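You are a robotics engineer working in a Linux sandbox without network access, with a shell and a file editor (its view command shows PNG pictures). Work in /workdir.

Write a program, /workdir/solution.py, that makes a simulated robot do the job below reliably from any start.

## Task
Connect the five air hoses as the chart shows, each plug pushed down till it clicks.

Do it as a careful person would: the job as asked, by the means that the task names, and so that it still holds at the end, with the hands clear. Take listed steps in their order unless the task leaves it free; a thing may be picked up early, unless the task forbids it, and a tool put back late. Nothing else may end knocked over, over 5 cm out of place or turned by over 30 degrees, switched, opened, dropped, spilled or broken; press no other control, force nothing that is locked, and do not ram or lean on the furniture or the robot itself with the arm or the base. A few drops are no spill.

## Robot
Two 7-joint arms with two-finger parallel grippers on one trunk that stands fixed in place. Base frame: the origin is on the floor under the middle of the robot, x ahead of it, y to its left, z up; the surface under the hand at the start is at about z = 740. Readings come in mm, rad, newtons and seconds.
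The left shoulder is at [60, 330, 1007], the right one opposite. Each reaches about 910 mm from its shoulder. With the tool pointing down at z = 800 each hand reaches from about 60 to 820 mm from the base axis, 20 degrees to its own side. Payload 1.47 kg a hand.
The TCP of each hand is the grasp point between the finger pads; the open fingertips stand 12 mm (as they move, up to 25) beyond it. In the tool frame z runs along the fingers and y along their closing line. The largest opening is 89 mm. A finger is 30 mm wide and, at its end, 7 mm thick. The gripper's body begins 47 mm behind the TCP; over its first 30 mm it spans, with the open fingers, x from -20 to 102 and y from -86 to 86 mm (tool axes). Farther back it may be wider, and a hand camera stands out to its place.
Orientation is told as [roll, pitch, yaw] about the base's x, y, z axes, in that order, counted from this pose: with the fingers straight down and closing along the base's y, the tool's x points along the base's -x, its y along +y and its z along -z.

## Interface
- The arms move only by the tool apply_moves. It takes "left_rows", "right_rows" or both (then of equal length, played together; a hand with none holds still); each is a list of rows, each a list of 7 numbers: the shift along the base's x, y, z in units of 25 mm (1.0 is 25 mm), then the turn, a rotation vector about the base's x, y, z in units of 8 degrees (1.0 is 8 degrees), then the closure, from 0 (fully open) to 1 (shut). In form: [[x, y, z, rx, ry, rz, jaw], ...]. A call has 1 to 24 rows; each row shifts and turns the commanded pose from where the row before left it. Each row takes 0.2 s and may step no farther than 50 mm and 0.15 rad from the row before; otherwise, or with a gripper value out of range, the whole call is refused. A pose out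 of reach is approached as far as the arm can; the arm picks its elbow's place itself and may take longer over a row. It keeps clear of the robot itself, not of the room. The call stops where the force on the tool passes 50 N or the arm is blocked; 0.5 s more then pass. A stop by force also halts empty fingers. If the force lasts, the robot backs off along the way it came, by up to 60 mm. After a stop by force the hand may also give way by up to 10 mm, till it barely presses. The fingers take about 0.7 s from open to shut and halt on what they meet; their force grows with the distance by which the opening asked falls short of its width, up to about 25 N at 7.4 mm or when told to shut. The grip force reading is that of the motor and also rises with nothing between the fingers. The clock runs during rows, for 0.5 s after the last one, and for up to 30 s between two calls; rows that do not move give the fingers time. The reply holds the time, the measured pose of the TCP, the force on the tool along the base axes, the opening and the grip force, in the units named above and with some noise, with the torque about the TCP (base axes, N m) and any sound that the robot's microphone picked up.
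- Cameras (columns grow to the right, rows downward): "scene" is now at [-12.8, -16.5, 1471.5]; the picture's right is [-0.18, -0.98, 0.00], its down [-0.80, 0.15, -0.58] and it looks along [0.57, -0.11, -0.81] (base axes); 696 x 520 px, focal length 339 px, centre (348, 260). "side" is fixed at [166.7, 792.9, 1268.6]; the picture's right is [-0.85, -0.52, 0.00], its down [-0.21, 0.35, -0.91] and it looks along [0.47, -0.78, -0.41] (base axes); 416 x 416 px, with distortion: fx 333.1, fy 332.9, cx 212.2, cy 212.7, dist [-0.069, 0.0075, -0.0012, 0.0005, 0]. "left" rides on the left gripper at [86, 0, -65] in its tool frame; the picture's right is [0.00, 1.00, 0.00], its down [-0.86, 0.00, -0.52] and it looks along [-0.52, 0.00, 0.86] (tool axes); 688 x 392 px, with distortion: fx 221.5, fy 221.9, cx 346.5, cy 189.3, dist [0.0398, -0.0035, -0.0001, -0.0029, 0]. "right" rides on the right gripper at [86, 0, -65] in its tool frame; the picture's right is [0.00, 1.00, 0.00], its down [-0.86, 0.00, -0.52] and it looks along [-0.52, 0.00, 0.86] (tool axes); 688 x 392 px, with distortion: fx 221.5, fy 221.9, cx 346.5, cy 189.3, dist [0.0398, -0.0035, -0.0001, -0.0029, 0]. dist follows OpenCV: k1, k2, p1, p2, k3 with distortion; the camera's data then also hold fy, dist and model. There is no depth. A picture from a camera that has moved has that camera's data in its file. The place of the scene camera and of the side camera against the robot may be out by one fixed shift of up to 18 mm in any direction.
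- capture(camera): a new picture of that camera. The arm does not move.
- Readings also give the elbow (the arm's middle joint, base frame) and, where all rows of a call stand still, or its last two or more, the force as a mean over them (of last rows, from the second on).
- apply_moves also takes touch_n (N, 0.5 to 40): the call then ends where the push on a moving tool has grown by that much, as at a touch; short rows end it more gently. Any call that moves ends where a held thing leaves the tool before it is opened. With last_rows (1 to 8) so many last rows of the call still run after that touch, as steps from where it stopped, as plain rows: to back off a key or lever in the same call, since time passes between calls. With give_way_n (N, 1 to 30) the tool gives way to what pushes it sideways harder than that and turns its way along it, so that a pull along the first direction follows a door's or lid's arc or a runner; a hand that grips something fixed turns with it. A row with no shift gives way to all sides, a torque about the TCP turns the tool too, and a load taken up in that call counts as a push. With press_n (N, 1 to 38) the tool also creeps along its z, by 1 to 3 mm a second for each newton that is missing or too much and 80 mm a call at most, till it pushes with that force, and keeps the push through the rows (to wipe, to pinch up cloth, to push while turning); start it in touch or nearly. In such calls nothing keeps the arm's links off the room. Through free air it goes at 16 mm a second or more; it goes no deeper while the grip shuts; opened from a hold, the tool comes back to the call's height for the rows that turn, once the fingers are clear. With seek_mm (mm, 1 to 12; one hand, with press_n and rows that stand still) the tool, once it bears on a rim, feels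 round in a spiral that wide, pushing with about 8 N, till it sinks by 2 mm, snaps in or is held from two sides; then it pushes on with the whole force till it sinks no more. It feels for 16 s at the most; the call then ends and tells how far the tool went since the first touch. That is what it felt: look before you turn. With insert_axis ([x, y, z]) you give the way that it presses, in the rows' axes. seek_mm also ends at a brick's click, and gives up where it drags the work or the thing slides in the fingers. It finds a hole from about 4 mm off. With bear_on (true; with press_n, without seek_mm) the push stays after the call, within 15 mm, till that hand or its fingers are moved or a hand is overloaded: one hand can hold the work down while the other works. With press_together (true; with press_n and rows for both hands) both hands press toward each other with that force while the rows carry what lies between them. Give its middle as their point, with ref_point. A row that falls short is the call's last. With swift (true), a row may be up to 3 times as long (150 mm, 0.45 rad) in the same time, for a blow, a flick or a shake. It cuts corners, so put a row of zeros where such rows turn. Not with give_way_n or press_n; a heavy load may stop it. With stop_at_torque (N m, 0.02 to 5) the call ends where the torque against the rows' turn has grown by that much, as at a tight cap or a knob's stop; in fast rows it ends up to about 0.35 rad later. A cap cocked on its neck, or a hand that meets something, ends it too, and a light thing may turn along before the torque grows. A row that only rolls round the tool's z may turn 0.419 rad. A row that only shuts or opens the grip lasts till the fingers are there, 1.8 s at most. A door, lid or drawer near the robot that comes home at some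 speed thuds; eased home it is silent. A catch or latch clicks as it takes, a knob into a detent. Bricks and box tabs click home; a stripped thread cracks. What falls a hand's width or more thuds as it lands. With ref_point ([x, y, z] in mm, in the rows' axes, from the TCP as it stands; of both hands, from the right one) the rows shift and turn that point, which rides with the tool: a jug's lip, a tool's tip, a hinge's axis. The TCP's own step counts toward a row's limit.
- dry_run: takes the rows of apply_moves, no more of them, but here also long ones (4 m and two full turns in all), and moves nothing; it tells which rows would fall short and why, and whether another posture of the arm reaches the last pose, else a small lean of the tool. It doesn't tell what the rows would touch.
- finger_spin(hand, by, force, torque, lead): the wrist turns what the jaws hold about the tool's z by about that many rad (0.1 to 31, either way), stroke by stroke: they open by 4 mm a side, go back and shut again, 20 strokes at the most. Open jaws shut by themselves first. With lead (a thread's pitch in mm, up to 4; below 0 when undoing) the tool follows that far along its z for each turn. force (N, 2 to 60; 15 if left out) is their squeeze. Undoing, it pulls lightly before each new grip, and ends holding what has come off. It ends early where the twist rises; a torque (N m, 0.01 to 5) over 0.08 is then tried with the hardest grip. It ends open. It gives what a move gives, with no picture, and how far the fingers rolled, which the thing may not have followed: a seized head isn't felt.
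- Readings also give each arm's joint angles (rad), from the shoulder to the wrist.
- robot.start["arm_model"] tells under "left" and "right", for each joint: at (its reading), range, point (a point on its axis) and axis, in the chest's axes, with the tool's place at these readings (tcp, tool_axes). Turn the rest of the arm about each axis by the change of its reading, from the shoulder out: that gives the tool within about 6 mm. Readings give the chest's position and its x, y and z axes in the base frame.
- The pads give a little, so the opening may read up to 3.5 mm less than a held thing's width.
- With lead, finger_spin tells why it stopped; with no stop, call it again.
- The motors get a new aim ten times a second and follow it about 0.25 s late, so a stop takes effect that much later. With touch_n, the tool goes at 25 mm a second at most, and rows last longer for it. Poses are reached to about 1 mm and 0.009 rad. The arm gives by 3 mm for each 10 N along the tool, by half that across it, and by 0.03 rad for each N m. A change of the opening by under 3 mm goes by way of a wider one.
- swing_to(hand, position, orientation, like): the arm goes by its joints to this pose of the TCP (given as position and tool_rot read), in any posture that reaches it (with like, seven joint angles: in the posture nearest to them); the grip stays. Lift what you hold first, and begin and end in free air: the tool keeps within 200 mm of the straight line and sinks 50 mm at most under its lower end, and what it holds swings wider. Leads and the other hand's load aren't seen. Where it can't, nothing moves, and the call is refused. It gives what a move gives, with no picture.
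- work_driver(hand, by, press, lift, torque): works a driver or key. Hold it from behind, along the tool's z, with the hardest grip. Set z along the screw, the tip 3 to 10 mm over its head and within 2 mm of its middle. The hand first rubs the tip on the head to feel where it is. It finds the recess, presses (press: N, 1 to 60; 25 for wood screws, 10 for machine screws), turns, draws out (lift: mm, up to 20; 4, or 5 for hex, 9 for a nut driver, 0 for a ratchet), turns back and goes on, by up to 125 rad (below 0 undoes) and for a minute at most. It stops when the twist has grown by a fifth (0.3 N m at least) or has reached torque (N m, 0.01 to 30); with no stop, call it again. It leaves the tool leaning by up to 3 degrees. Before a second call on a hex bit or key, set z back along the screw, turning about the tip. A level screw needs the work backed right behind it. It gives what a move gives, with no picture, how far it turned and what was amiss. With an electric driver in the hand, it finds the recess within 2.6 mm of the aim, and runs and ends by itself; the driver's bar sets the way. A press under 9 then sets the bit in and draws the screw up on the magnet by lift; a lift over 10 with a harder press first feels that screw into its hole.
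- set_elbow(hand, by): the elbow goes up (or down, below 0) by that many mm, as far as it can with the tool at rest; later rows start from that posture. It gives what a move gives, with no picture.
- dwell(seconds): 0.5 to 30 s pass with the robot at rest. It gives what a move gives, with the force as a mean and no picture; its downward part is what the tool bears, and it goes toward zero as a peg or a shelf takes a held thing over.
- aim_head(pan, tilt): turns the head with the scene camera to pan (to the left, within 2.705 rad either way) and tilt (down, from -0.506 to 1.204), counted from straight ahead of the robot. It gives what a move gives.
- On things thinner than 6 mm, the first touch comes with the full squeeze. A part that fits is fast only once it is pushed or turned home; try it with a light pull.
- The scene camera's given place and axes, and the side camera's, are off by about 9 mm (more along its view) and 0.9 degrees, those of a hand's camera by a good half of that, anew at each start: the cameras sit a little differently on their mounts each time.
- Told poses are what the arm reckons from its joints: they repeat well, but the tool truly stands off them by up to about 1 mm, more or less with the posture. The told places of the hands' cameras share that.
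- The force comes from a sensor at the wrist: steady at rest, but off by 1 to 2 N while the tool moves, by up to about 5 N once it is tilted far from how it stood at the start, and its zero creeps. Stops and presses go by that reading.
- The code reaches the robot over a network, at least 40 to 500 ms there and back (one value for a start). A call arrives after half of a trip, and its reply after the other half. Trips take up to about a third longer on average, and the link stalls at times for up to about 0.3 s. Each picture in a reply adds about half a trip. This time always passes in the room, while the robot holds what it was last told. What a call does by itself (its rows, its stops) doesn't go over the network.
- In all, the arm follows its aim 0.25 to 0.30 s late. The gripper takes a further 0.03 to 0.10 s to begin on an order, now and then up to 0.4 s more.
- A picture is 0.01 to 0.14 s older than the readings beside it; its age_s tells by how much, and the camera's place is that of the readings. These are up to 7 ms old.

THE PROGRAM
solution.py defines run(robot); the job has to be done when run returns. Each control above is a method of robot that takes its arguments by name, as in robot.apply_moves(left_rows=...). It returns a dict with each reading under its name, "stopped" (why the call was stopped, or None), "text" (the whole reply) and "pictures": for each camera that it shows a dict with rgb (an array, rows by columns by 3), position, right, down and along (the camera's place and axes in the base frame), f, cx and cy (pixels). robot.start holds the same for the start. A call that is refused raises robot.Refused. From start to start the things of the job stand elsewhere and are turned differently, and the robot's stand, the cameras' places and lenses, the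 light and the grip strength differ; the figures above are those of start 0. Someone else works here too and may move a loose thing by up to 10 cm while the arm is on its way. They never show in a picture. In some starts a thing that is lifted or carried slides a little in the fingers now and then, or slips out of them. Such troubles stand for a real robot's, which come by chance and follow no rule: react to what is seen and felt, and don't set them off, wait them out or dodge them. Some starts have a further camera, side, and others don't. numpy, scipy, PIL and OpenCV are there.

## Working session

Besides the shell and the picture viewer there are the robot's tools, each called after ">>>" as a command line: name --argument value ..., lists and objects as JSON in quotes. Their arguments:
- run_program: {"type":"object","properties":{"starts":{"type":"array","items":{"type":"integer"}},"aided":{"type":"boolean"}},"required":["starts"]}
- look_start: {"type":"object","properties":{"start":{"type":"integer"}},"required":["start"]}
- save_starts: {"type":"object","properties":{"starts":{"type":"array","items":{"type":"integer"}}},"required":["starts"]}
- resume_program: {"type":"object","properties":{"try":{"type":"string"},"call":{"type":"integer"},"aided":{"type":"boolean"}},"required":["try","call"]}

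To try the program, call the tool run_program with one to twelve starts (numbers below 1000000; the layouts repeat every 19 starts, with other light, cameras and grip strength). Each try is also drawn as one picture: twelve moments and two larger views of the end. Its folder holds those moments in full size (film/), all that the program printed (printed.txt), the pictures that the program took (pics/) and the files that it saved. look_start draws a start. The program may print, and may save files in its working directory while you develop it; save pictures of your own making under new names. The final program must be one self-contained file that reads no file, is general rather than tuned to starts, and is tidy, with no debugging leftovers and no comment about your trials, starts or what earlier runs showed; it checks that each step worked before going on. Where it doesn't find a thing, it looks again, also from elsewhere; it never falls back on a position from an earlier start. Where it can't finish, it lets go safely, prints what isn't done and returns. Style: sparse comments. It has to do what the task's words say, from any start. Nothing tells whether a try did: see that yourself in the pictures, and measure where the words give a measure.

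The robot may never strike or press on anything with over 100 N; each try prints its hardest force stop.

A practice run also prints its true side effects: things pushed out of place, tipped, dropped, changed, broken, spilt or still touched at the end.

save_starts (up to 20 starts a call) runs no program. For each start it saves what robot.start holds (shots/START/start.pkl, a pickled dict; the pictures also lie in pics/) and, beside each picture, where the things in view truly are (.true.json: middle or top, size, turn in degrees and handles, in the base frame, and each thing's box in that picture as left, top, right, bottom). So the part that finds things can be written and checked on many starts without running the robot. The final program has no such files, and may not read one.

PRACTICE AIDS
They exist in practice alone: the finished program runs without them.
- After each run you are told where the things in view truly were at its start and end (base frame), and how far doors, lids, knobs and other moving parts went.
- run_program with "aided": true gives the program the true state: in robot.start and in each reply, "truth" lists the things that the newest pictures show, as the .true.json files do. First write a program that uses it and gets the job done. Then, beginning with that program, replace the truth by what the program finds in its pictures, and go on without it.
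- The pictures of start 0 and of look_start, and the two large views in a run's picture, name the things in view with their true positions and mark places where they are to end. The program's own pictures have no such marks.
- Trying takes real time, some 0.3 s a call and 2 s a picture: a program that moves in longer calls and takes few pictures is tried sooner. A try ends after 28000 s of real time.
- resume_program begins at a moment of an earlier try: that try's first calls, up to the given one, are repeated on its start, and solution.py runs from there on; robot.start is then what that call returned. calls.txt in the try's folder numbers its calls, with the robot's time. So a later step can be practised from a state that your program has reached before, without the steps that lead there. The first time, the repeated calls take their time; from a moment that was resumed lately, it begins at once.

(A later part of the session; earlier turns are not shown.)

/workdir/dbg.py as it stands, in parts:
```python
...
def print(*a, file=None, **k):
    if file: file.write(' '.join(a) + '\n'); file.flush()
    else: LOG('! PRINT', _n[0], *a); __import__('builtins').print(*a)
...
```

>>> run_program --starts '[1900,1901,1902,1903,1904,1905,1906,1907,1908]'

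```text
start 1900: the program ran to its end; ended at 590 s after 327 calls; force stops 0; side effects: none; picture: runs/025_start1900/film.png
truly, at the start (base frame, mm): white air hose middle [556.0, 119.0, 744.0]; white hose plug middle [561.0, 274.0, 748.0], turned 178.0 degrees; white hose plug middle [551.0, -37.0, 748.0], turned 178.0 degrees; green air hose middle [578.0, -290.0, 744.0]; green hose plug middle [566.0, -135.0, 748.0], turned -176.0 degrees; green hose plug middle [589.0, -445.0, 748.0], turned -176.0 degrees; red air hose middle [512.0, -330.0, 744.0]; red hose plug middle [513.0, -175.0, 748.0], turned 180.0 degrees; red hose plug middle [510.0, -486.0, 748.0], turned 180.0 degrees; blue air hose middle [426.0, 40.0, 744.0]; blue hose plug middle [477.0, 187.0, 748.0], turned 161.0 degrees; blue hose plug middle [375.0, -107.0, 748.0], turned 161.0 degrees; yellow air hose middle [463.0, -207.0, 744.0]; yellow hose plug middle [454.0, -52.0, 748.0], turned -176.0 degrees; yellow hose plug middle [472.0, -362.0, 748.0], turned -176.0 degrees
truly, at the end (base frame, mm): white air hose middle [650.0, 44.0, 876.0]; white hose plug middle [665.0, 113.0, 810.0], turned -28.0 degrees; white hose plug middle [628.0, -8.0, 782.0], turned -157.0 degrees; green air hose middle [655.0, -133.0, 854.0]; green hose plug middle [628.0, -54.0, 782.0], turned 146.0 degrees; green hose plug middle [695.0, -200.0, 776.0], turned -120.0 degrees; red air hose middle [665.0, -60.0, 859.0]; red hose plug middle [695.0, -10.0, 776.0], turned -18.0 degrees; red hose plug middle [628.0, -100.0, 782.0], turned 49.0 degrees; blue air hose middle [657.0, -221.0, 854.0]; blue hose plug middle [628.0, -146.0, 782.0], turned 63.0 degrees; blue hose plug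 middle [695.0, -295.0, 776.0], turned -159.0 degrees; yellow air hose middle [670.0, -137.0, 857.0]; yellow hose plug middle [695.0, -105.0, 776.0], turned -21.0 degrees; yellow hose plug middle [628.0, -192.0, 782.0], turned 40.0 degrees

start 1901: the program ran to its end; ended at 646 s after 319 calls; force stops 0; side effects: none; picture: runs/025_start1901/film.png
truly, at the start (base frame, mm): white air hose middle [512.0, 252.0, 744.0]; white hose plug middle [505.0, 408.0, 748.0], turned -177.0 degrees; white hose plug middle [519.0, 97.0, 748.0], turned -177.0 degrees; green air hose middle [509.0, -178.0, 744.0]; green hose plug middle [505.0, -22.0, 748.0], turned -179.0 degrees; green hose plug middle [512.0, -333.0, 748.0], turned -178.0 degrees; red air hose middle [461.0, -183.0, 744.0]; red hose plug middle [444.0, -29.0, 748.0], turned -173.0 degrees; red hose plug middle [478.0, -338.0, 748.0], turned -174.0 degrees; blue air hose middle [353.0, 161.0, 744.0]; blue hose plug middle [380.0, 315.0, 748.0], turned 170.0 degrees; blue hose plug middle [326.0, 8.0, 748.0], turned 170.0 degrees; yellow air hose middle [389.0, -1.0, 744.0]; yellow hose plug middle [401.0, 155.0, 748.0], turned 176.0 degrees; yellow hose plug middle [377.0, -156.0, 748.0], turned 176.0 degrees
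truly, at the end (base frame, mm): white air hose middle [602.0, 195.0, 877.0]; white hose plug middle [615.0, 263.0, 810.0], turned -30.0 degrees; white hose plug middle [579.0, 142.0, 783.0], turned -166.0 degrees; green air hose middle [607.0, 19.0, 855.0]; green hose plug middle [578.0, 96.0, 782.0], turned 168.0 degrees; green hose plug middle [645.0, -50.0, 777.0], turned -110.0 degrees; red air hose middle [613.0, 89.0, 859.0]; red hose plug middle [645.0, 140.0, 776.0], turned -22.0 degrees; red hose plug middle [577.0, 50.0, 782.0], turned 59.0 degrees; blue air hose middle [607.0, -72.0, 854.0]; blue hose plug middle [578.0, 4.0, 783.0], turned 67.0 degrees; blue hose plug middle [645.0, -145.0, 776.0], turned -161.0 degrees; yellow air hose middle [618.0, 16.0, 857.0]; yellow hose plug middle [645.0, 45.0, 777.0], turned -20.0 degrees; yellow hose plug middle [578.0, -42.0, 782.0], turned 50.0 degrees

start 1902: the program ran to its end; ended at 721 s after 387 calls; force stops 0; side effects: none; picture: runs/025_start1902/film.png
truly, at the start (base frame, mm): white air hose middle [618.0, 236.0, 744.0]; white hose plug middle [616.0, 392.0, 748.0], turned -180.0 degrees; white hose plug middle [618.0, 81.0, 748.0], turned -179.0 degrees; green air hose middle [628.0, -172.0, 744.0]; green hose plug middle [622.0, -17.0, 748.0], turned 178.0 degrees; green hose plug middle [637.0, -328.0, 748.0], turned 6.0 degrees; red air hose middle [454.0, -124.0, 744.0]; red hose plug middle [412.0, 26.0, 748.0], turned -164.0 degrees; red hose plug middle [495.0, -274.0, 748.0], turned -164.0 degrees; blue air hose middle [555.0, 208.0, 744.0]; blue hose plug middle [530.0, 362.0, 748.0], turned -171.0 degrees; blue hose plug middle [581.0, 55.0, 748.0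], turned -171.0 degrees; yellow air hose middle [584.0, -11.0, 747.0]; yellow hose plug middle [505.0, 123.0, 748.0], turned 27.0 degrees; yellow hose plug middle [660.0, -146.0, 748.0], turned -135.0 degrees
truly, at the end (base frame, mm): white air hose middle [701.0, 191.0, 876.0]; white hose plug middle [715.0, 262.0, 810.0], turned -31.0 degrees; white hose plug middle [678.0, 142.0, 782.0], turned -175.0 degrees; green air hose middle [701.0, 13.0, 853.0]; green hose plug middle [678.0, 96.0, 782.0], turned 168.0 degrees; green hose plug middle [745.0, -50.0, 776.0], turned -122.0 degrees; red air hose middle [711.0, 90.0, 860.0]; red hose plug middle [745.0, 140.0, 777.0], turned -28.0 degrees; red hose plug middle [678.0, 50.0, 782.0], turned 53.0 degrees; blue air hose middle [708.0, -72.0, 854.0]; blue hose plug middle [678.0, 4.0, 782.0], turned 86.0 degrees; blue hose plug middle [745.0, -145.0, 776.0], turned 171.0 degrees; yellow air hose middle [718.0, 17.0, 857.0]; yellow hose plug middle [745.0, 45.0, 776.0], turned -19.0 degrees; yellow hose plug middle [678.0, -42.0, 782.0], turned 142.0 degrees

start 1903: the program ran to its end; ended at 755 s after 360 calls; force stops 0; side effects: none; picture: runs/025_start1903/film.png
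truly, at the start (base frame, mm): white air hose middle [565.0, 165.0, 744.0]; white hose plug middle [578.0, 320.0, 748.0], turned 175.0 degrees; white hose plug middle [550.0, 10.0, 748.0], turned 175.0 degrees; green air hose middle [579.0, -245.0, 744.0]; green hose plug middle [547.0, -93.0, 748.0], turned -168.0 degrees; green hose plug middle [609.0, -398.0, 748.0], turned -168.0 degrees; red air hose middle [467.0, -144.0, 745.0]; red hose plug middle [405.0, -1.0, 749.0], turned -7.0 degrees; red hose plug middle [526.0, -288.0, 748.0], turned -158.0 degrees; blue air hose middle [433.0, 25.0, 744.0]; blue hose plug middle [461.0, 178.0, 748.0], turned 170.0 degrees; blue hose plug middle [406.0, -128.0, 748.0], turned 0.0 degrees; yellow air hose middle [475.0, -41.0, 745.0]; yellow hose plug middle [476.0, 114.0, 748.0], turned 179.0 degrees; yellow hose plug middle [472.0, -197.0, 748.0], turned -20.0 degrees
truly, at the end (base frame, mm): white air hose middle [643.0, 98.0, 876.0]; white hose plug middle [629.0, 42.0, 782.0], turned -34.0 degrees; white hose plug middle [665.0, 163.0, 811.0], turned -133.0 degrees; green air hose middle [650.0, -85.0, 853.0]; green hose plug middle [627.0, -4.0, 782.0], turned 167.0 degrees; green hose plug middle [695.0, -150.0, 776.0], turned -107.0 degrees; red air hose middle [659.0, -8.0, 860.0]; red hose plug middle [694.0, 40.0, 776.0], turned -19.0 degrees; red hose plug middle [628.0, -50.0, 782.0], turned 49.0 degrees; blue air hose middle [655.0, -172.0, 854.0]; blue hose plug middle [627.0, -96.0, 782.0], turned 102.0 degrees; blue hose plug middle [695.0, -245.0, 777.0], turned -157.0 degrees; yellow air hose middle [666.0, -86.0, 858.0]; yellow hose plug middle [695.0, -55.0, 777.0], turned -38.0 degrees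; yellow hose plug middle [628.0, -142.0, 782.0], turned 85.0 degrees

start 1904: the program ran to its end; ended at 685 s after 356 calls; force stops 0; side effects: none; picture: runs/025_start1904/film.png
truly, at the start (base frame, mm): white air hose middle [562.0, 314.0, 744.0]; white hose plug middle [555.0, 469.0, 748.0], turned -178.0 degrees; white hose plug middle [567.0, 158.0, 748.0], turned -178.0 degrees; green air hose middle [582.0, -116.0, 744.0]; green hose plug middle [565.0, 38.0, 748.0], turned -174.0 degrees; green hose plug middle [599.0, -271.0, 748.0], turned -174.0 degrees; red air hose middle [506.0, -124.0, 744.0]; red hose plug middle [496.0, 32.0, 748.0], turned -176.0 degrees; red hose plug middle [516.0, -279.0, 748.0], turned -176.0 degrees; blue air hose middle [494.0, 295.0, 744.0]; blue hose plug middle [461.0, 447.0, 748.0], turned -168.0 degrees; blue hose plug middle [528.0, 143.0, 748.0], turned -168.0 degrees; yellow air hose middle [472.0, -24.0, 744.0]; yellow hose plug middle [485.0, 131.0, 748.0], turned 176.0 degrees; yellow hose plug middle [459.0, -179.0, 748.0], turned 176.0 degrees
truly, at the end (base frame, mm): white air hose middle [648.0, 241.0, 875.0]; white hose plug middle [665.0, 313.0, 810.0], turned -35.0 degrees; white hose plug middle [628.0, 191.0, 782.0], turned 131.0 degrees; green air hose middle [653.0, 65.0, 853.0]; green hose plug middle [628.0, 146.0, 782.0], turned 126.0 degrees; green hose plug middle [695.0, 0.0, 776.0], turned -120.0 degrees; red air hose middle [664.0, 139.0, 860.0]; red hose plug middle [695.0, 190.0, 776.0], turned -20.0 degrees; red hose plug middle [628.0, 99.0, 783.0], turned 53.0 degrees; blue air hose middle [656.0, -23.0, 854.0]; blue hose plug middle [628.0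, 53.0, 782.0], turned 102.0 degrees; blue hose plug middle [695.0, -96.0, 776.0], turned -163.0 degrees; yellow air hose middle [669.0, 61.0, 857.0]; yellow hose plug middle [695.0, 95.0, 776.0], turned -24.0 degrees; yellow hose plug middle [628.0, 8.0, 782.0], turned 55.0 degrees

start 1905: the program ran to its end; ended at 619 s after 318 calls; force stops 0; side effects: none; picture: runs/025_start1905/film.png
truly, at the start (base frame, mm): white air hose middle [500.0, 180.0, 744.0]; white hose plug middle [497.0, 335.0, 748.0], turned -179.0 degrees; white hose plug middle [503.0, 25.0, 748.0], turned -179.0 degrees; green air hose middle [357.0, -142.0, 746.0]; green hose plug middle [349.0, 12.0, 749.0], turned 2.0 degrees; green hose plug middle [340.0, -297.0, 748.0], turned 172.0 degrees; red air hose middle [425.0, -219.0, 744.0]; red hose plug middle [457.0, -66.0, 748.0], turned 168.0 degrees; red hose plug middle [392.0, -371.0, 748.0], turned 168.0 degrees; blue air hose middle [395.0, 97.0, 744.0]; blue hose plug middle [446.0, 244.0, 748.0], turned -17.0 degrees; blue hose plug middle [344.0, -51.0, 748.0], turned 155.0 degrees; yellow air hose middle [392.0, 14.0, 747.0]; yellow hose plug middle [375.0, 169.0, 748.0], turned -155.0 degrees; yellow hose plug middle [390.0, -141.0, 748.0], turned -4.0 degrees
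truly, at the end (base frame, mm): white air hose middle [603.0, 141.0, 876.0]; white hose plug middle [615.0, 212.0, 811.0], turned -30.0 degrees; white hose plug middle [578.0, 92.0, 782.0], turned -165.0 degrees; green air hose middle [599.0, -38.0, 853.0]; green hose plug middle [577.0, 46.0, 783.0], turned 168.0 degrees; green hose plug middle [645.0, -100.0, 776.0], turned -153.0 degrees; red air hose middle [612.0, 41.0, 860.0]; red hose plug middle [645.0, 90.0, 776.0], turned -22.0 degrees; red hose plug middle [578.0, 0.0, 782.0], turned 47.0 degrees; blue air hose middle [607.0, -123.0, 855.0]; blue hose plug middle [577.0, -46.0, 782.0], turned 53.0 degrees; blue hose plug middle [645.0, -195.0, 777.0], turned -150.0 degrees; yellow air hose middle [618.0, -37.0, 858.0]; yellow hose plug middle [645.0, -5.0, 776.0], turned -41.0 degrees; yellow hose plug middle [578.0, -92.0, 782.0], turned 77.0 degrees

start 1906: the program ran to its end; ended at 683 s after 337 calls; force stops 0; side effects: none; picture: runs/025_start1906/film.png
truly, at the start (base frame, mm): white air hose middle [573.0, 80.0, 744.0]; white hose plug middle [595.0, 234.0, 748.0], turned 172.0 degrees; white hose plug middle [550.0, -74.0, 748.0], turned 172.0 degrees; green air hose middle [574.0, -319.0, 744.0]; green hose plug middle [545.0, -166.0, 748.0], turned -170.0 degrees; green hose plug middle [601.0, -472.0, 748.0], turned -169.0 degrees; red air hose middle [486.0, -292.0, 744.0]; red hose plug middle [495.0, -136.0, 748.0], turned 178.0 degrees; red hose plug middle [477.0, -447.0, 748.0], turned -3.0 degrees; blue air hose middle [440.0, 2.0, 744.0]; blue hose plug middle [485.0, 151.0, 748.0], turned 163.0 degrees; blue hose plug middle [395.0, -147.0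, 748.0], turned 163.0 degrees; yellow air hose middle [478.0, -122.0, 747.0]; yellow hose plug middle [466.0, 31.0, 748.0], turned -1.0 degrees; yellow hose plug middle [518.0, -272.0, 748.0], turned -140.0 degrees
truly, at the end (base frame, mm): white air hose middle [655.0, 42.0, 875.0]; white hose plug middle [665.0, 113.0, 810.0], turned -23.0 degrees; white hose plug middle [629.0, -8.0, 782.0], turned 170.0 degrees; green air hose middle [666.0, -125.0, 857.0]; green hose plug middle [629.0, -54.0, 783.0], turned 130.0 degrees; green hose plug middle [695.0, -200.0, 777.0], turned -120.0 degrees; red air hose middle [665.0, -59.0, 860.0]; red hose plug middle [695.0, -10.0, 776.0], turned -29.0 degrees; red hose plug middle [629.0, -100.0, 782.0], turned 57.0 degrees; blue air hose middle [660.0, -219.0, 854.0]; blue hose plug middle [628.0, -146.0, 782.0], turned 72.0 degrees; blue hose plug middle [695.0, -295.0, 776.0], turned -159.0 degrees; yellow air hose middle [672.0, -132.0, 857.0]; yellow hose plug middle [628.0, -192.0, 783.0], turned 99.0 degrees; yellow hose plug middle [695.0, -105.0, 776.0], turned -141.0 degrees

start 1907: the program ran to its end; ended at 709 s after 349 calls; force stops 0; side effects: none; picture: runs/025_start1907/film.png
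truly, at the start (base frame, mm): white air hose middle [612.0, 150.0, 744.0]; white hose plug middle [607.0, 305.0, 748.0], turned -178.0 degrees; white hose plug middle [617.0, -6.0, 748.0], turned -179.0 degrees; green air hose middle [611.0, -256.0, 744.0]; green hose plug middle [610.0, -100.0, 748.0], turned -180.0 degrees; green hose plug middle [610.0, -411.0, 748.0], turned -180.0 degrees; red air hose middle [476.0, -142.0, 744.0]; red hose plug middle [448.0, 11.0, 748.0], turned -169.0 degrees; red hose plug middle [504.0, -295.0, 748.0], turned -169.0 degrees; blue air hose middle [523.0, 166.0, 744.0]; blue hose plug middle [508.0, 320.0, 748.0], turned -175.0 degrees; blue hose plug middle [537.0, 11.0, 748.0], turned 7.0 degrees; yellow air hose middle [531.0, 25.0, 747.0]; yellow hose plug middle [603.0, 159.0, 749.0], turned 162.0 degrees; yellow hose plug middle [500.0, -126.0, 748.0], turned -4.0 degrees
truly, at the end (base frame, mm): white air hose middle [703.0, 93.0, 876.0]; white hose plug middle [716.0, 163.0, 811.0], turned -39.0 degrees; white hose plug middle [679.0, 42.0, 782.0], turned -141.0 degrees; green air hose middle [705.0, -86.0, 854.0]; green hose plug middle [678.0, -4.0, 782.0], turned 119.0 degrees; green hose plug middle [745.0, -150.0, 777.0], turned -120.0 degrees; red air hose middle [713.0, -10.0, 860.0]; red hose plug middle [745.0, 40.0, 777.0], turned -9.0 degrees; red hose plug middle [678.0, -50.0, 782.0], turned 46.0 degrees; blue air hose middle [709.0, -170.0, 854.0]; blue hose plug middle [678.0, -96.0, 782.0], turned 54.0 degrees; blue hose plug middle [745.0, -245.0, 777.0], turned -147.0 degrees; yellow air hose middle [720.0, -85.0, 858.0]; yellow hose plug middle [745.0, -55.0, 777.0], turned -36.0 degrees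; yellow hose plug middle [678.0, -142.0, 783.0], turned 81.0 degrees

start 1908: the program ran to its end; ended at 740 s after 328 calls; force stops 0; side effects: none; picture: runs/025_start1908/film.png
truly, at the start (base frame, mm): white air hose middle [616.0, 253.0, 744.0]; white hose plug middle [627.0, 408.0, 748.0], turned 176.0 degrees; white hose plug middle [604.0, 98.0, 748.0], turned 176.0 degrees; green air hose middle [621.0, -195.0, 744.0]; green hose plug middle [596.0, -42.0, 748.0], turned -171.0 degrees; green hose plug middle [646.0, -349.0, 748.0], turned -170.0 degrees; red air hose middle [469.0, -52.0, 744.0]; red hose plug middle [423.0, 96.0, 748.0], turned 13.0 degrees; red hose plug middle [516.0, -200.0, 748.0], turned -163.0 degrees; blue air hose middle [506.0, 238.0, 744.0]; blue hose plug middle [458.0, 386.0, 748.0], turned -162.0 degrees; blue hose plug middle [555.0, 91.0, 748.0], turned -162.0 degrees; yellow air hose middle [478.0, 50.0, 746.0]; yellow hose plug middle [487.0, 205.0, 748.0], turned 2.0 degrees; yellow hose plug middle [452.0, -104.0, 748.0], turned -171.0 degrees
truly, at the end (base frame, mm): white air hose middle [702.0, 193.0, 876.0]; white hose plug middle [715.0, 263.0, 810.0], turned -25.0 degrees; white hose plug middle [679.0, 142.0, 783.0], turned 171.0 degrees; green air hose middle [703.0, 15.0, 854.0]; green hose plug middle [678.0, 96.0, 782.0], turned 146.0 degrees; green hose plug middle [745.0, -50.0, 777.0], turned -111.0 degrees; red air hose middle [712.0, 92.0, 860.0]; red hose plug middle [745.0, 140.0, 776.0], turned -26.0 degrees; red hose plug middle [679.0, 50.0, 782.0], turned 58.0 degrees; blue air hose middle [707.0, -72.0, 855.0]; blue hose plug middle [745.0, -145.0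, 777.0], turned 34.0 degrees; blue hose plug middle [678.0, 4.0, 783.0], turned 172.0 degrees; yellow air hose middle [717.0, 13.0, 858.0]; yellow hose plug middle [745.0, 45.0, 776.0], turned -20.0 degrees; yellow hose plug middle [678.0, -42.0, 782.0], turned 60.0 degrees
```

```bash
cd /workdir && ls && md5sum solution.py && wc -l solution.py && ls runs | tail -15
```

```text
Fs.pkl
L
P
S
V
__pycache__
base.py
build.sh
dbg.py
e1.py
e2.py
e3.py
e4.py
e5.py
e6.py
ed.py
edge.py
ends.py
geo.py
inject.py
k.py
lay.py
mont.py
offs.py
pics
presses.py
probe.py
probe2.py
probe3.py
runs
seats.py
shots
show.py
sk.py
solution.py
src
src_v1
src_v2
src_v3
src_v4
src_v5
src_v6
src_v7
st1.py
st2.py
start0
t1.py
t10.py
t11.py
t12.py
t13.py
t14.py
t15.py
t16.py
t2.py
t3.py
t4.py
t5.py
t6.py
t7.py
t8.py
t9.py
tails.py
tails2.py
tails3.py
takes.py
v
e9a65489f767382e6e1bfa6273077f72  solution.py
1397 solution.py
024_start950
024_start952
024_start961
024_start963
024_start965
024_start966
025_start1900
025_start1901
025_start1902
025_start1903
025_start1904
025_start1905
025_start1906
025_start1907
025_start1908
```

>>> run_program --starts '[1909,1910,1911,1912,1913,1914,1915,1916,1917,1918]'

```text
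start 1909: the program ran to its end; ended at 848 s after 391 calls; force stops 0; side effects: none; picture: runs/026_start1909/film.png
truly, at the start (base frame, mm): white air hose middle [614.0, 288.0, 744.0]; white hose plug middle [619.0, 444.0, 748.0], turned -2.0 degrees; white hose plug middle [607.0, 133.0, 748.0], turned 168.0 degrees; green air hose middle [480.0, -23.0, 744.0]; green hose plug middle [473.0, 132.0, 748.0], turned -177.0 degrees; green hose plug middle [486.0, -179.0, 748.0], turned -177.0 degrees; red air hose middle [569.0, -137.0, 744.0]; red hose plug middle [567.0, 18.0, 748.0], turned -179.0 degrees; red hose plug middle [572.0, -293.0, 748.0], turned -179.0 degrees; blue air hose middle [557.0, 308.0, 747.0]; blue hose plug middle [525.0, 457.0, 748.0], turned -176.0 degrees; blue hose plug middle [624.0, 169.0, 749.0], turned 12.0 degrees; yellow air hose middle [570.0, 97.0, 745.0]; yellow hose plug middle [630.0, 241.0, 748.0], turned -42.0 degrees; yellow hose plug middle [519.0, -50.0, 748.0], turned 166.0 degrees
truly, at the end (base frame, mm): white air hose middle [704.0, 243.0, 876.0]; white hose plug middle [716.0, 313.0, 810.0], turned -24.0 degrees; white hose plug middle [679.0, 192.0, 782.0], turned -149.0 degrees; green air hose middle [711.0, 73.0, 856.0]; green hose plug middle [679.0, 146.0, 782.0], turned 137.0 degrees; green hose plug middle [745.0, 0.0, 777.0], turned -120.0 degrees; red air hose middle [714.0, 140.0, 859.0]; red hose plug middle [745.0, 190.0, 776.0], turned -32.0 degrees; red hose plug middle [678.0, 100.0, 782.0], turned 71.0 degrees; blue air hose middle [708.0, -21.0, 854.0]; blue hose plug middle [678.0, 53.0, 782.0], turned 82.0 degrees; blue hose plug middle [745.0, -95.0,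 776.0], turned -138.0 degrees; yellow air hose middle [721.0, 66.0, 857.0]; yellow hose plug middle [678.0, 8.0, 783.0], turned 146.0 degrees; yellow hose plug middle [745.0, 95.0, 776.0], turned -173.0 degrees

start 1910: the program ran to its end; ended at 787 s after 366 calls; force stops 0; side effects: none; picture: runs/026_start1910/film.png
truly, at the start (base frame, mm): white air hose middle [601.0, 129.0, 744.0]; white hose plug middle [596.0, 284.0, 748.0], turned -178.0 degrees; white hose plug middle [604.0, -27.0, 748.0], turned -178.0 degrees; green air hose middle [469.0, -186.0, 747.0]; green hose plug middle [398.0, -48.0, 748.0], turned -149.0 degrees; green hose plug middle [517.0, -332.0, 748.0], turned 11.0 degrees; red air hose middle [594.0, -282.0, 744.0]; red hose plug middle [561.0, -130.0, 748.0], turned -168.0 degrees; red hose plug middle [625.0, -434.0, 748.0], turned -168.0 degrees; blue air hose middle [471.0, 48.0, 744.0]; blue hose plug middle [493.0, 202.0, 748.0], turned 171.0 degrees; blue hose plug middle [448.0, -106.0, 748.0], turned 171.0 degrees; yellow air hose middle [479.0, -106.0, 744.0]; yellow hose plug middle [512.0, 45.0, 748.0], turned 169.0 degrees; yellow hose plug middle [465.0, -261.0, 748.0], turned -177.0 degrees
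truly, at the end (base frame, mm): white air hose middle [697.0, 94.0, 876.0]; white hose plug middle [715.0, 163.0, 810.0], turned -42.0 degrees; white hose plug middle [677.0, 42.0, 782.0], turned -179.0 degrees; green air hose middle [702.0, -83.0, 854.0]; green hose plug middle [677.0, -4.0, 782.0], turned 78.0 degrees; green hose plug middle [745.0, -150.0, 777.0], turned -41.0 degrees; red air hose middle [712.0, -8.0, 860.0]; red hose plug middle [745.0, 40.0, 776.0], turned -20.0 degrees; red hose plug middle [678.0, -50.0, 782.0], turned 54.0 degrees; blue air hose middle [707.0, -172.0, 854.0]; blue hose plug middle [678.0, -96.0, 783.0], turned 61.0 degrees; blue hose plug middle [745.0, -245.0, 776.0], turned -157.0 degrees; yellow air hose middle [719.0, -88.0, 858.0]; yellow hose plug middle [745.0, -55.0, 777.0], turned -23.0 degrees; yellow hose plug middle [678.0, -142.0, 782.0], turned 62.0 degrees

start 1911: the program ran to its end; ended at 838 s after 353 calls; force stops 0; side effects: none; picture: runs/026_start1911/film.png
truly, at the start (base frame, mm): white air hose middle [519.0, 291.0, 744.0]; white hose plug middle [516.0, 446.0, 748.0], turned -179.0 degrees; white hose plug middle [520.0, 135.0, 748.0], turned -179.0 degrees; green air hose middle [513.0, -91.0, 744.0]; green hose plug middle [499.0, 64.0, 748.0], turned -175.0 degrees; green hose plug middle [527.0, -246.0, 748.0], turned -174.0 degrees; red air hose middle [354.0, -64.0, 744.0]; red hose plug middle [344.0, 91.0, 748.0], turned -176.0 degrees; red hose plug middle [364.0, -220.0, 748.0], turned -176.0 degrees; blue air hose middle [414.0, 268.0, 744.0]; blue hose plug middle [386.0, 421.0, 748.0], turned -168.0 degrees; blue hose plug middle [443.0, 116.0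, 748.0], turned -169.0 degrees; yellow air hose middle [417.0, 189.0, 747.0]; yellow hose plug middle [416.0, 344.0, 748.0], turned -160.0 degrees; yellow hose plug middle [418.0, 33.0, 748.0], turned 1.0 degrees
truly, at the end (base frame, mm): white air hose middle [602.0, 244.0, 876.0]; white hose plug middle [615.0, 313.0, 810.0], turned -22.0 degrees; white hose plug middle [578.0, 192.0, 782.0], turned 169.0 degrees; green air hose middle [618.0, 74.0, 856.0]; green hose plug middle [578.0, 146.0, 782.0], turned 40.0 degrees; green hose plug middle [645.0, 0.0, 777.0], turned -117.0 degrees; red air hose middle [615.0, 140.0, 860.0]; red hose plug middle [645.0, 190.0, 776.0], turned -21.0 degrees; red hose plug middle [579.0, 100.0, 783.0], turned 58.0 degrees; blue air hose middle [611.0, -21.0, 854.0]; blue hose plug middle [578.0, 54.0, 782.0], turned 68.0 degrees; blue hose plug middle [645.0, -95.0, 776.0], turned -165.0 degrees; yellow air hose middle [621.0, 69.0, 856.0]; yellow hose plug middle [578.0, 8.0, 782.0], turned 56.0 degrees; yellow hose plug middle [645.0, 95.0, 776.0], turned -120.0 degrees

start 1912: the program ran to its end; ended at 636 s after 335 calls; force stops 0; side effects: none; picture: runs/026_start1912/film.png
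truly, at the start (base frame, mm): white air hose middle [525.0, 134.0, 744.0]; white hose plug middle [541.0, 288.0, 748.0], turned 174.0 degrees; white hose plug middle [508.0, -21.0, 748.0], turned 174.0 degrees; green air hose middle [515.0, -295.0, 744.0]; green hose plug middle [513.0, -140.0, 748.0], turned -179.0 degrees; green hose plug middle [516.0, -451.0, 748.0], turned -179.0 degrees; red air hose middle [369.0, -242.0, 744.0]; red hose plug middle [371.0, -87.0, 748.0], turned 0.0 degrees; red hose plug middle [365.0, -398.0, 748.0], turned 178.0 degrees; blue air hose middle [436.0, 108.0, 744.0]; blue hose plug middle [421.0, 263.0, 748.0], turned -178.0 degrees; blue hose plug middle [451.0, -47.0, 748.0], turned -175.0 degrees; yellow air hose middle [367.0, -67.0, 746.0]; yellow hose plug middle [317.0, 76.0, 748.0], turned 34.0 degrees; yellow hose plug middle [356.0, -217.0, 748.0], turned -178.0 degrees
truly, at the end (base frame, mm): white air hose middle [601.0, 91.0, 875.0]; white hose plug middle [615.0, 163.0, 810.0], turned -18.0 degrees; white hose plug middle [579.0, 42.0, 782.0], turned 130.0 degrees; green air hose middle [606.0, -82.0, 854.0]; green hose plug middle [578.0, -4.0, 782.0], turned 152.0 degrees; green hose plug middle [645.0, -150.0, 776.0], turned -123.0 degrees; red air hose middle [612.0, -11.0, 860.0]; red hose plug middle [645.0, 40.0, 777.0], turned -22.0 degrees; red hose plug middle [577.0, -51.0, 782.0], turned 37.0 degrees; blue air hose middle [608.0, -172.0, 854.0]; blue hose plug middle [578.0, -96.0, 783.0], turned 61.0 degrees; blue hose plug middle [645.0, -245.0, 776.0], turned -162.0 degrees; yellow air hose middle [619.0, -84.0, 857.0]; yellow hose plug middle [645.0, -55.0, 776.0], turned -18.0 degrees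; yellow hose plug middle [578.0, -142.0, 782.0], turned 57.0 degrees

start 1913: the program ran to its end; ended at 695 s after 336 calls; force stops 0; side effects: none; picture: runs/026_start1913/film.png
truly, at the start (base frame, mm): white air hose middle [572.0, 206.0, 744.0]; white hose plug middle [586.0, 361.0, 748.0], turned 175.0 degrees; white hose plug middle [557.0, 51.0, 748.0], turned 175.0 degrees; green air hose middle [563.0, -175.0, 744.0]; green hose plug middle [559.0, -19.0, 748.0], turned -178.0 degrees; green hose plug middle [567.0, -330.0, 748.0], turned -178.0 degrees; red air hose middle [500.0, -214.0, 744.0]; red hose plug middle [511.0, -59.0, 748.0], turned 176.0 degrees; red hose plug middle [488.0, -369.0, 748.0], turned 176.0 degrees; blue air hose middle [430.0, 178.0, 744.0]; blue hose plug middle [424.0, 333.0, 748.0], turned -178.0 degrees; blue hose plug middle [435.0, 22.0, 748.0], turned -178.0 degrees; yellow air hose middle [476.0, -24.0, 744.0]; yellow hose plug middle [477.0, 132.0, 748.0], turned -180.0 degrees; yellow hose plug middle [475.0, -180.0, 748.0], turned 180.0 degrees
truly, at the end (base frame, mm): white air hose middle [654.0, 141.0, 875.0]; white hose plug middle [665.0, 213.0, 810.0], turned -24.0 degrees; white hose plug middle [628.0, 92.0, 782.0], turned 177.0 degrees; green air hose middle [654.0, -33.0, 854.0]; green hose plug middle [628.0, 46.0, 782.0], turned 134.0 degrees; green hose plug middle [695.0, -100.0, 776.0], turned -121.0 degrees; red air hose middle [664.0, 40.0, 860.0]; red hose plug middle [695.0, 89.0, 777.0], turned -18.0 degrees; red hose plug middle [628.0, 0.0, 782.0], turned 39.0 degrees; blue air hose middle [657.0, -122.0, 853.0]; blue hose plug middle [628.0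, -46.0, 782.0], turned 62.0 degrees; blue hose plug middle [695.0, -195.0, 776.0], turned -160.0 degrees; yellow air hose middle [668.0, -35.0, 858.0]; yellow hose plug middle [695.0, -5.0, 777.0], turned -17.0 degrees; yellow hose plug middle [628.0, -92.0, 783.0], turned 36.0 degrees

start 1914: the program ran to its end; ended at 722 s after 340 calls; force stops 0; side effects: none; picture: runs/026_start1914/film.png
truly, at the start (base frame, mm): white air hose middle [512.0, 162.0, 744.0]; white hose plug middle [510.0, 318.0, 748.0], turned -179.0 degrees; white hose plug middle [513.0, 7.0, 748.0], turned -179.0 degrees; green air hose middle [529.0, -238.0, 744.0]; green hose plug middle [518.0, -83.0, 748.0], turned -176.0 degrees; green hose plug middle [539.0, -393.0, 748.0], turned -176.0 degrees; red air hose middle [390.0, -139.0, 744.0]; red hose plug middle [347.0, 11.0, 748.0], turned 19.0 degrees; red hose plug middle [436.0, -287.0, 748.0], turned -164.0 degrees; blue air hose middle [408.0, 44.0, 747.0]; blue hose plug middle [462.0, 189.0, 748.0], turned -19.0 degrees; blue hose plug middle [341.0, -97.0, 748.0], turned 172.0 degrees; yellow air hose middle [404.0, 21.0, 744.0]; yellow hose plug middle [380.0, 174.0, 748.0], turned 3.0 degrees; yellow hose plug middle [430.0, -131.0, 748.0], turned -170.0 degrees
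truly, at the end (base frame, mm): white air hose middle [601.0, 94.0, 876.0]; white hose plug middle [616.0, 163.0, 811.0], turned -18.0 degrees; white hose plug middle [578.0, 42.0, 782.0], turned 173.0 degrees; green air hose middle [600.0, -88.0, 852.0]; green hose plug middle [578.0, -4.0, 782.0], turned 145.0 degrees; green hose plug middle [645.0, -150.0, 777.0], turned -107.0 degrees; red air hose middle [611.0, -6.0, 860.0]; red hose plug middle [645.0, 40.0, 776.0], turned -30.0 degrees; red hose plug middle [578.0, -50.0, 782.0], turned 54.0 degrees; blue air hose middle [607.0, -171.0, 854.0]; blue hose plug middle [578.0, -96.0, 782.0], turned 67.0 degrees; blue hose plug middle [644.0, -245.0, 776.0], turned -166.0 degrees; yellow air hose middle [617.0, -83.0, 858.0]; yellow hose plug middle [645.0, -55.0, 776.0], turned -49.0 degrees; yellow hose plug middle [578.0, -142.0, 782.0], turned 125.0 degrees

start 1915: the program ran to its end; ended at 647 s after 327 calls; force stops 0; side effects: none; picture: runs/026_start1915/film.png
truly, at the start (base frame, mm): white air hose middle [556.0, 278.0, 744.0]; white hose plug middle [549.0, 433.0, 748.0], turned -177.0 degrees; white hose plug middle [562.0, 122.0, 748.0], turned -177.0 degrees; green air hose middle [506.0, -98.0, 747.0]; green hose plug middle [441.0, 43.0, 748.0], turned 24.0 degrees; green hose plug middle [565.0, -242.0, 748.0], turned -160.0 degrees; red air hose middle [497.0, -107.0, 744.0]; red hose plug middle [512.0, 48.0, 748.0], turned -4.0 degrees; red hose plug middle [499.0, -262.0, 748.0], turned -171.0 degrees; blue air hose middle [488.0, 317.0, 744.0]; blue hose plug middle [482.0, 473.0, 748.0], turned -178.0 degrees; blue hose plug middle [495.0, 162.0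, 748.0], turned -178.0 degrees; yellow air hose middle [459.0, 99.0, 751.0]; yellow hose plug middle [474.0, 251.0, 748.0], turned 1.0 degrees; yellow hose plug middle [394.0, -36.0, 749.0], turned 154.0 degrees
truly, at the end (base frame, mm): white air hose middle [651.0, 244.0, 876.0]; white hose plug middle [666.0, 313.0, 810.0], turned -29.0 degrees; white hose plug middle [628.0, 192.0, 782.0], turned -178.0 degrees; green air hose middle [664.0, 74.0, 855.0]; green hose plug middle [628.0, 146.0, 782.0], turned 120.0 degrees; green hose plug middle [695.0, 0.0, 776.0], turned -128.0 degrees; red air hose middle [663.0, 141.0, 860.0]; red hose plug middle [695.0, 190.0, 776.0], turned -14.0 degrees; red hose plug middle [627.0, 100.0, 783.0], turned 44.0 degrees; blue air hose middle [659.0, -20.0, 854.0]; blue hose plug middle [628.0, 54.0, 782.0], turned 78.0 degrees; blue hose plug middle [695.0, -95.0, 777.0], turned -172.0 degrees; yellow air hose middle [671.0, 69.0, 856.0]; yellow hose plug middle [628.0, 8.0, 783.0], turned 148.0 degrees; yellow hose plug middle [695.0, 95.0, 776.0], turned -163.0 degrees

start 1916: the program ran to its end; ended at 884 s after 384 calls; force stops 0; side effects: none; picture: runs/026_start1916/film.png
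truly, at the start (base frame, mm): white air hose middle [549.0, 209.0, 744.0]; white hose plug middle [551.0, 364.0, 748.0], turned 179.0 degrees; white hose plug middle [546.0, 53.0, 748.0], turned 179.0 degrees; green air hose middle [587.0, -229.0, 744.0]; green hose plug middle [562.0, -76.0, 748.0], turned -171.0 degrees; green hose plug middle [612.0, -383.0, 748.0], turned -170.0 degrees; red air hose middle [517.0, -194.0, 744.0]; red hose plug middle [512.0, -39.0, 748.0], turned -178.0 degrees; red hose plug middle [521.0, -350.0, 748.0], turned -178.0 degrees; blue air hose middle [436.0, 144.0, 744.0]; blue hose plug middle [450.0, 299.0, 748.0], turned 175.0 degrees; blue hose plug middle [422.0, -11.0, 748.0], turned 175.0 degrees; yellow air hose middle [472.0, 49.0, 744.0]; yellow hose plug middle [467.0, 205.0, 748.0], turned -178.0 degrees; yellow hose plug middle [476.0, -106.0, 748.0], turned -178.0 degrees
truly, at the end (base frame, mm): white air hose middle [650.0, 144.0, 876.0]; white hose plug middle [665.0, 213.0, 810.0], turned -22.0 degrees; white hose plug middle [629.0, 92.0, 782.0], turned 169.0 degrees; green air hose middle [656.0, -32.0, 854.0]; green hose plug middle [628.0, 46.0, 782.0], turned 136.0 degrees; green hose plug middle [695.0, -100.0, 776.0], turned -119.0 degrees; red air hose middle [661.0, 42.0, 860.0]; red hose plug middle [695.0, 90.0, 777.0], turned -22.0 degrees; red hose plug middle [627.0, 0.0, 782.0], turned 50.0 degrees; blue air hose middle [657.0, -122.0, 854.0]; blue hose plug middle [629.0, -46.0, 782.0], turned 58.0 degrees; blue hose plug middle [695.0, -195.0, 776.0], turned -159.0 degrees; yellow air hose middle [669.0, -34.0, 857.0]; yellow hose plug middle [695.0, -5.0, 776.0], turned -32.0 degrees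; yellow hose plug middle [628.0, -92.0, 783.0], turned 19.0 degrees
yellow hose: the plug did not click
yellow hose: the plug did not click

start 1917: the program ran to its end; ended at 698 s after 359 calls; force stops 0; side effects: none; picture: runs/026_start1917/film.png
truly, at the start (base frame, mm): white air hose middle [621.0, 246.0, 744.0]; white hose plug middle [642.0, 400.0, 748.0], turned 172.0 degrees; white hose plug middle [599.0, 92.0, 748.0], turned 172.0 degrees; green air hose middle [613.0, -178.0, 744.0]; green hose plug middle [609.0, -23.0, 748.0], turned -178.0 degrees; green hose plug middle [616.0, -334.0, 748.0], turned -178.0 degrees; red air hose middle [470.0, -54.0, 744.0]; red hose plug middle [450.0, 100.0, 748.0], turned -171.0 degrees; red hose plug middle [490.0, -208.0, 748.0], turned -172.0 degrees; blue air hose middle [540.0, 179.0, 744.0]; blue hose plug middle [531.0, 335.0, 748.0], turned -178.0 degrees; blue hose plug middle [549.0, 24.0, 748.0], turned -179.0 degrees; yellow air hose middle [530.0, 105.0, 747.0]; yellow hose plug middle [588.0, 248.0, 748.0], turned -53.0 degrees; yellow hose plug middle [494.0, -46.0, 748.0], turned 173.0 degrees
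truly, at the end (base frame, mm): white air hose middle [704.0, 193.0, 875.0]; white hose plug middle [715.0, 263.0, 810.0], turned -20.0 degrees; white hose plug middle [679.0, 142.0, 782.0], turned -168.0 degrees; green air hose middle [706.0, 18.0, 855.0]; green hose plug middle [678.0, 96.0, 782.0], turned 165.0 degrees; green hose plug middle [745.0, -50.0, 776.0], turned -122.0 degrees; red air hose middle [712.0, 92.0, 860.0]; red hose plug middle [745.0, 140.0, 777.0], turned -9.0 degrees; red hose plug middle [678.0, 50.0, 782.0], turned 35.0 degrees; blue air hose middle [708.0, -72.0, 854.0]; blue hose plug middle [678.0, 4.0, 782.0], turned 64.0 degrees; blue hose plug middle [745.0, -146.0, 777.0], turned -166.0 degrees; yellow air hose middle [719.0, 15.0, 856.0]; yellow hose plug middle [745.0, 45.0, 776.0], turned -34.0 degrees; yellow hose plug middle [678.0, -42.0, 782.0], turned 79.0 degrees

start 1918: the program ran to its end; ended at 841 s after 372 calls; force stops 0; side effects: none; picture: runs/026_start1918/film.png
truly, at the start (base frame, mm): white air hose middle [489.0, -7.0, 748.0]; white hose plug middle [521.0, 145.0, 749.0], turned -107.0 degrees; white hose plug middle [456.0, -159.0, 749.0], turned -100.0 degrees; green air hose middle [602.0, -296.0, 746.0]; green hose plug middle [604.0, -141.0, 748.0], turned 180.0 degrees; green hose plug middle [599.0, -452.0, 749.0], turned -100.0 degrees; red air hose middle [593.0, -361.0, 744.0]; red hose plug middle [563.0, -208.0, 748.0], turned -169.0 degrees; red hose plug middle [621.0, -513.0, 748.0], turned -169.0 degrees; blue air hose middle [510.0, 92.0, 744.0]; blue hose plug middle [483.0, 245.0, 748.0], turned -169.0 degrees; blue hose plug middle [537.0, -61.0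, 748.0], turned -170.0 degrees; yellow air hose middle [484.0, -124.0, 744.0]; yellow hose plug middle [446.0, 26.0, 748.0], turned 15.0 degrees; yellow hose plug middle [523.0, -275.0, 748.0], turned -166.0 degrees
truly, at the end (base frame, mm): white air hose middle [699.0, 41.0, 876.0]; white hose plug middle [715.0, 113.0, 810.0], turned -53.0 degrees; white hose plug middle [678.0, -8.0, 782.0], turned 161.0 degrees; green air hose middle [698.0, -137.0, 851.0]; green hose plug middle [678.0, -54.0, 782.0], turned 171.0 degrees; green hose plug middle [745.0, -200.0, 776.0], turned -118.0 degrees; red air hose middle [711.0, -57.0, 860.0]; red hose plug middle [745.0, -10.0, 776.0], turned -21.0 degrees; red hose plug middle [678.0, -100.0, 782.0], turned 57.0 degrees; blue air hose middle [703.0, -225.0, 853.0]; blue hose plug middle [745.0, -295.0, 776.0], turned -45.0 degrees; blue hose plug middle [678.0, -146.0, 782.0], turned 54.0 degrees; yellow air hose middle [716.0, -138.0, 859.0]; yellow hose plug middle [745.0, -105.0, 776.0], turned -13.0 degrees; yellow hose plug middle [678.0, -192.0, 783.0], turned 59.0 degrees
```

View /workdir/runs/026_start1916/film.png

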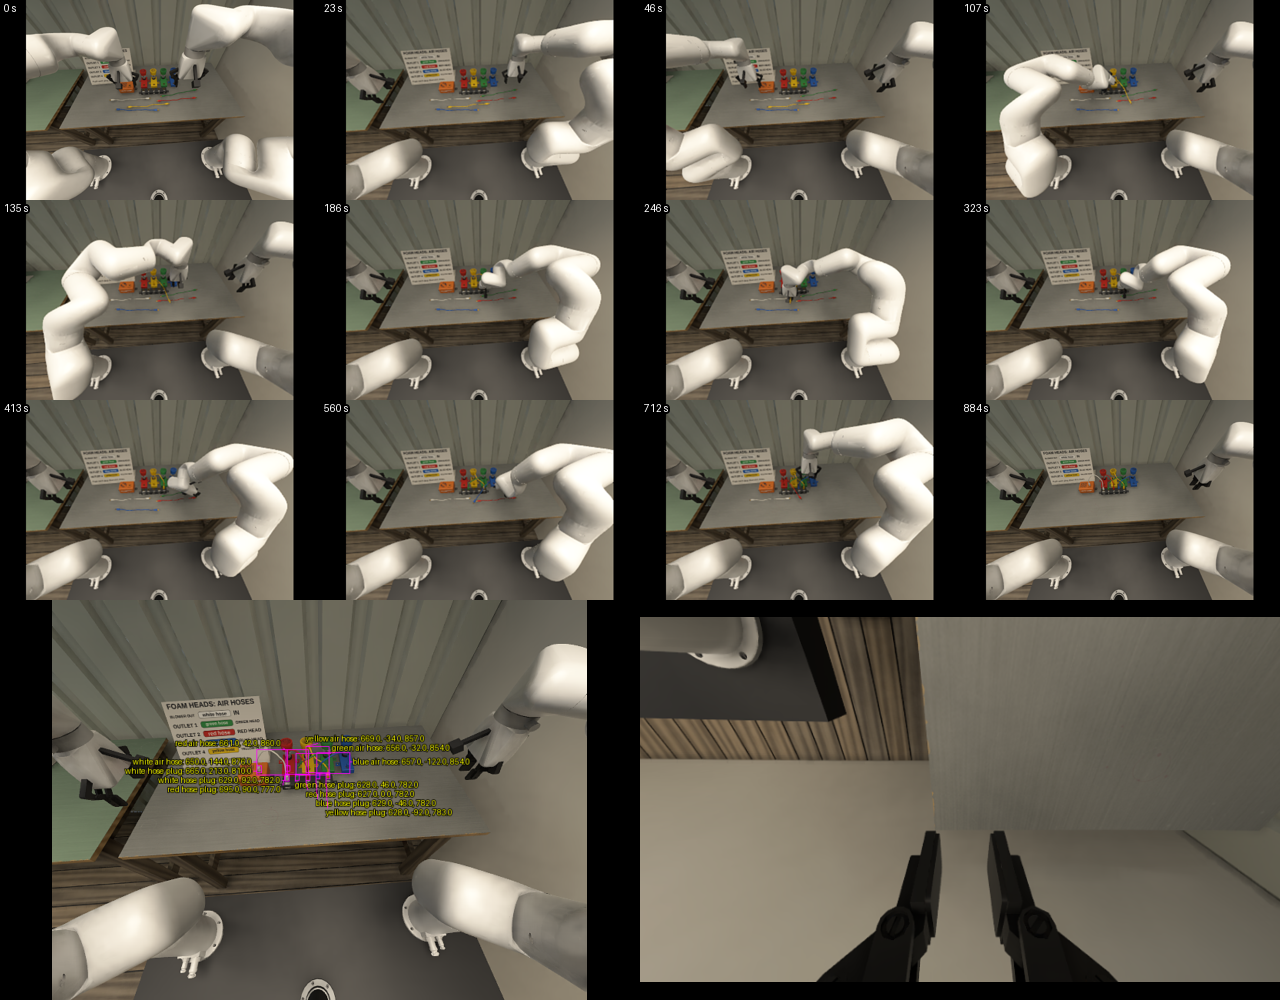

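```bash
cd /workdir && ls runs/026_start1916 runs/026_start1916/film && ls runs/026_start1916/pics | wc -l && for d in runs/025_* runs/026_*; do echo "$d: $(cat $d/printed.txt | tr '\n' '|')"; done; sed -n 1,12p runs/026_start1916/calls.txt; md5sum solution.py
```

```text
runs/026_start1916:
calls.txt
film
film.png
pics
printed.txt
solution.py

runs/026_start1916/film:
00_0s.png
01_23s.png
02_46s.png
03_107s.png
04_135s.png
05_186s.png
06_246s.png
07_323s.png
08_413s.png
09_560s.png
10_712s.png
11_884s.png
150
runs/025_start1900: 
runs/025_start1901: 
runs/025_start1902: 
runs/025_start1903: 
runs/025_start1904: 
runs/025_start1905: 
runs/025_start1906: 
runs/025_start1907: 
runs/025_start1908: 
runs/026_start1909: 
runs/026_start1910: 
runs/026_start1911: 
runs/026_start1912: 
runs/026_start1913: 
runs/026_start1914: 
runs/026_start1915: 
runs/026_start1916: yellow hose: the plug did not click|yellow hose: the plug did not click|
runs/026_start1917: 
runs/026_start1918: 
1 1.4 s swing_to
2 1.7 s capture
3 3.7 s swing_to
4 3.9 s capture
5 6.5 s swing_to
6 6.7 s dry_run
7 8.7 s apply_moves
8 9.0 s capture
9 9.4 s dry_run
10 11.2 s apply_moves
11 11.5 s capture
12 11.9 s dry_run
e9a65489f767382e6e1bfa6273077f72  solution.py
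```

```bash
cd /workdir && ls runs/026_start1916/pics | grep png | tail -8; python3 - <<'E'
import glob
from PIL import Image, ImageDraw
ims=[]
for s in range(1909,1919):
    f=sorted(glob.glob(f'runs/026_start{s}/film/*.png'))[-1]
    im=Image.open(f).convert('RGB')
    print(s,f,im.size)
fs=[f for f in sorted(glob.glob('runs/026_start1916/pics/*.png')) if 'scene' not in f and 'side' not in f][-4:]
W,H=Image.open(fs[0]).size
M=Image.new('RGB',(2*W,2*H))
for i,f in enumerate(fs):
    M.paste(Image.open(f).convert('RGB'),((i%2)*W,(i//2)*H))
M.save('v/final_1916.png')
E
```

```text
392_left.png
395_left.png
399_left.png
402_left.png
419_left.png
422_left.png
425_left.png
428_left.png
1909 runs/026_start1909/film/11_848s.png (640, 400)
1910 runs/026_start1910/film/11_787s.png (640, 400)
1911 runs/026_start1911/film/11_838s.png (640, 400)
1912 runs/026_start1912/film/11_636s.png (640, 400)
1913 runs/026_start1913/film/11_695s.png (640, 400)
1914 runs/026_start1914/film/11_722s.png (640, 400)
1915 runs/026_start1915/film/11_647s.png (640, 400)
1916 runs/026_start1916/film/11_884s.png (640, 400)
1917 runs/026_start1917/film/11_698s.png (640, 400)
1918 runs/026_start1918/film/11_841s.png (640, 400)
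```

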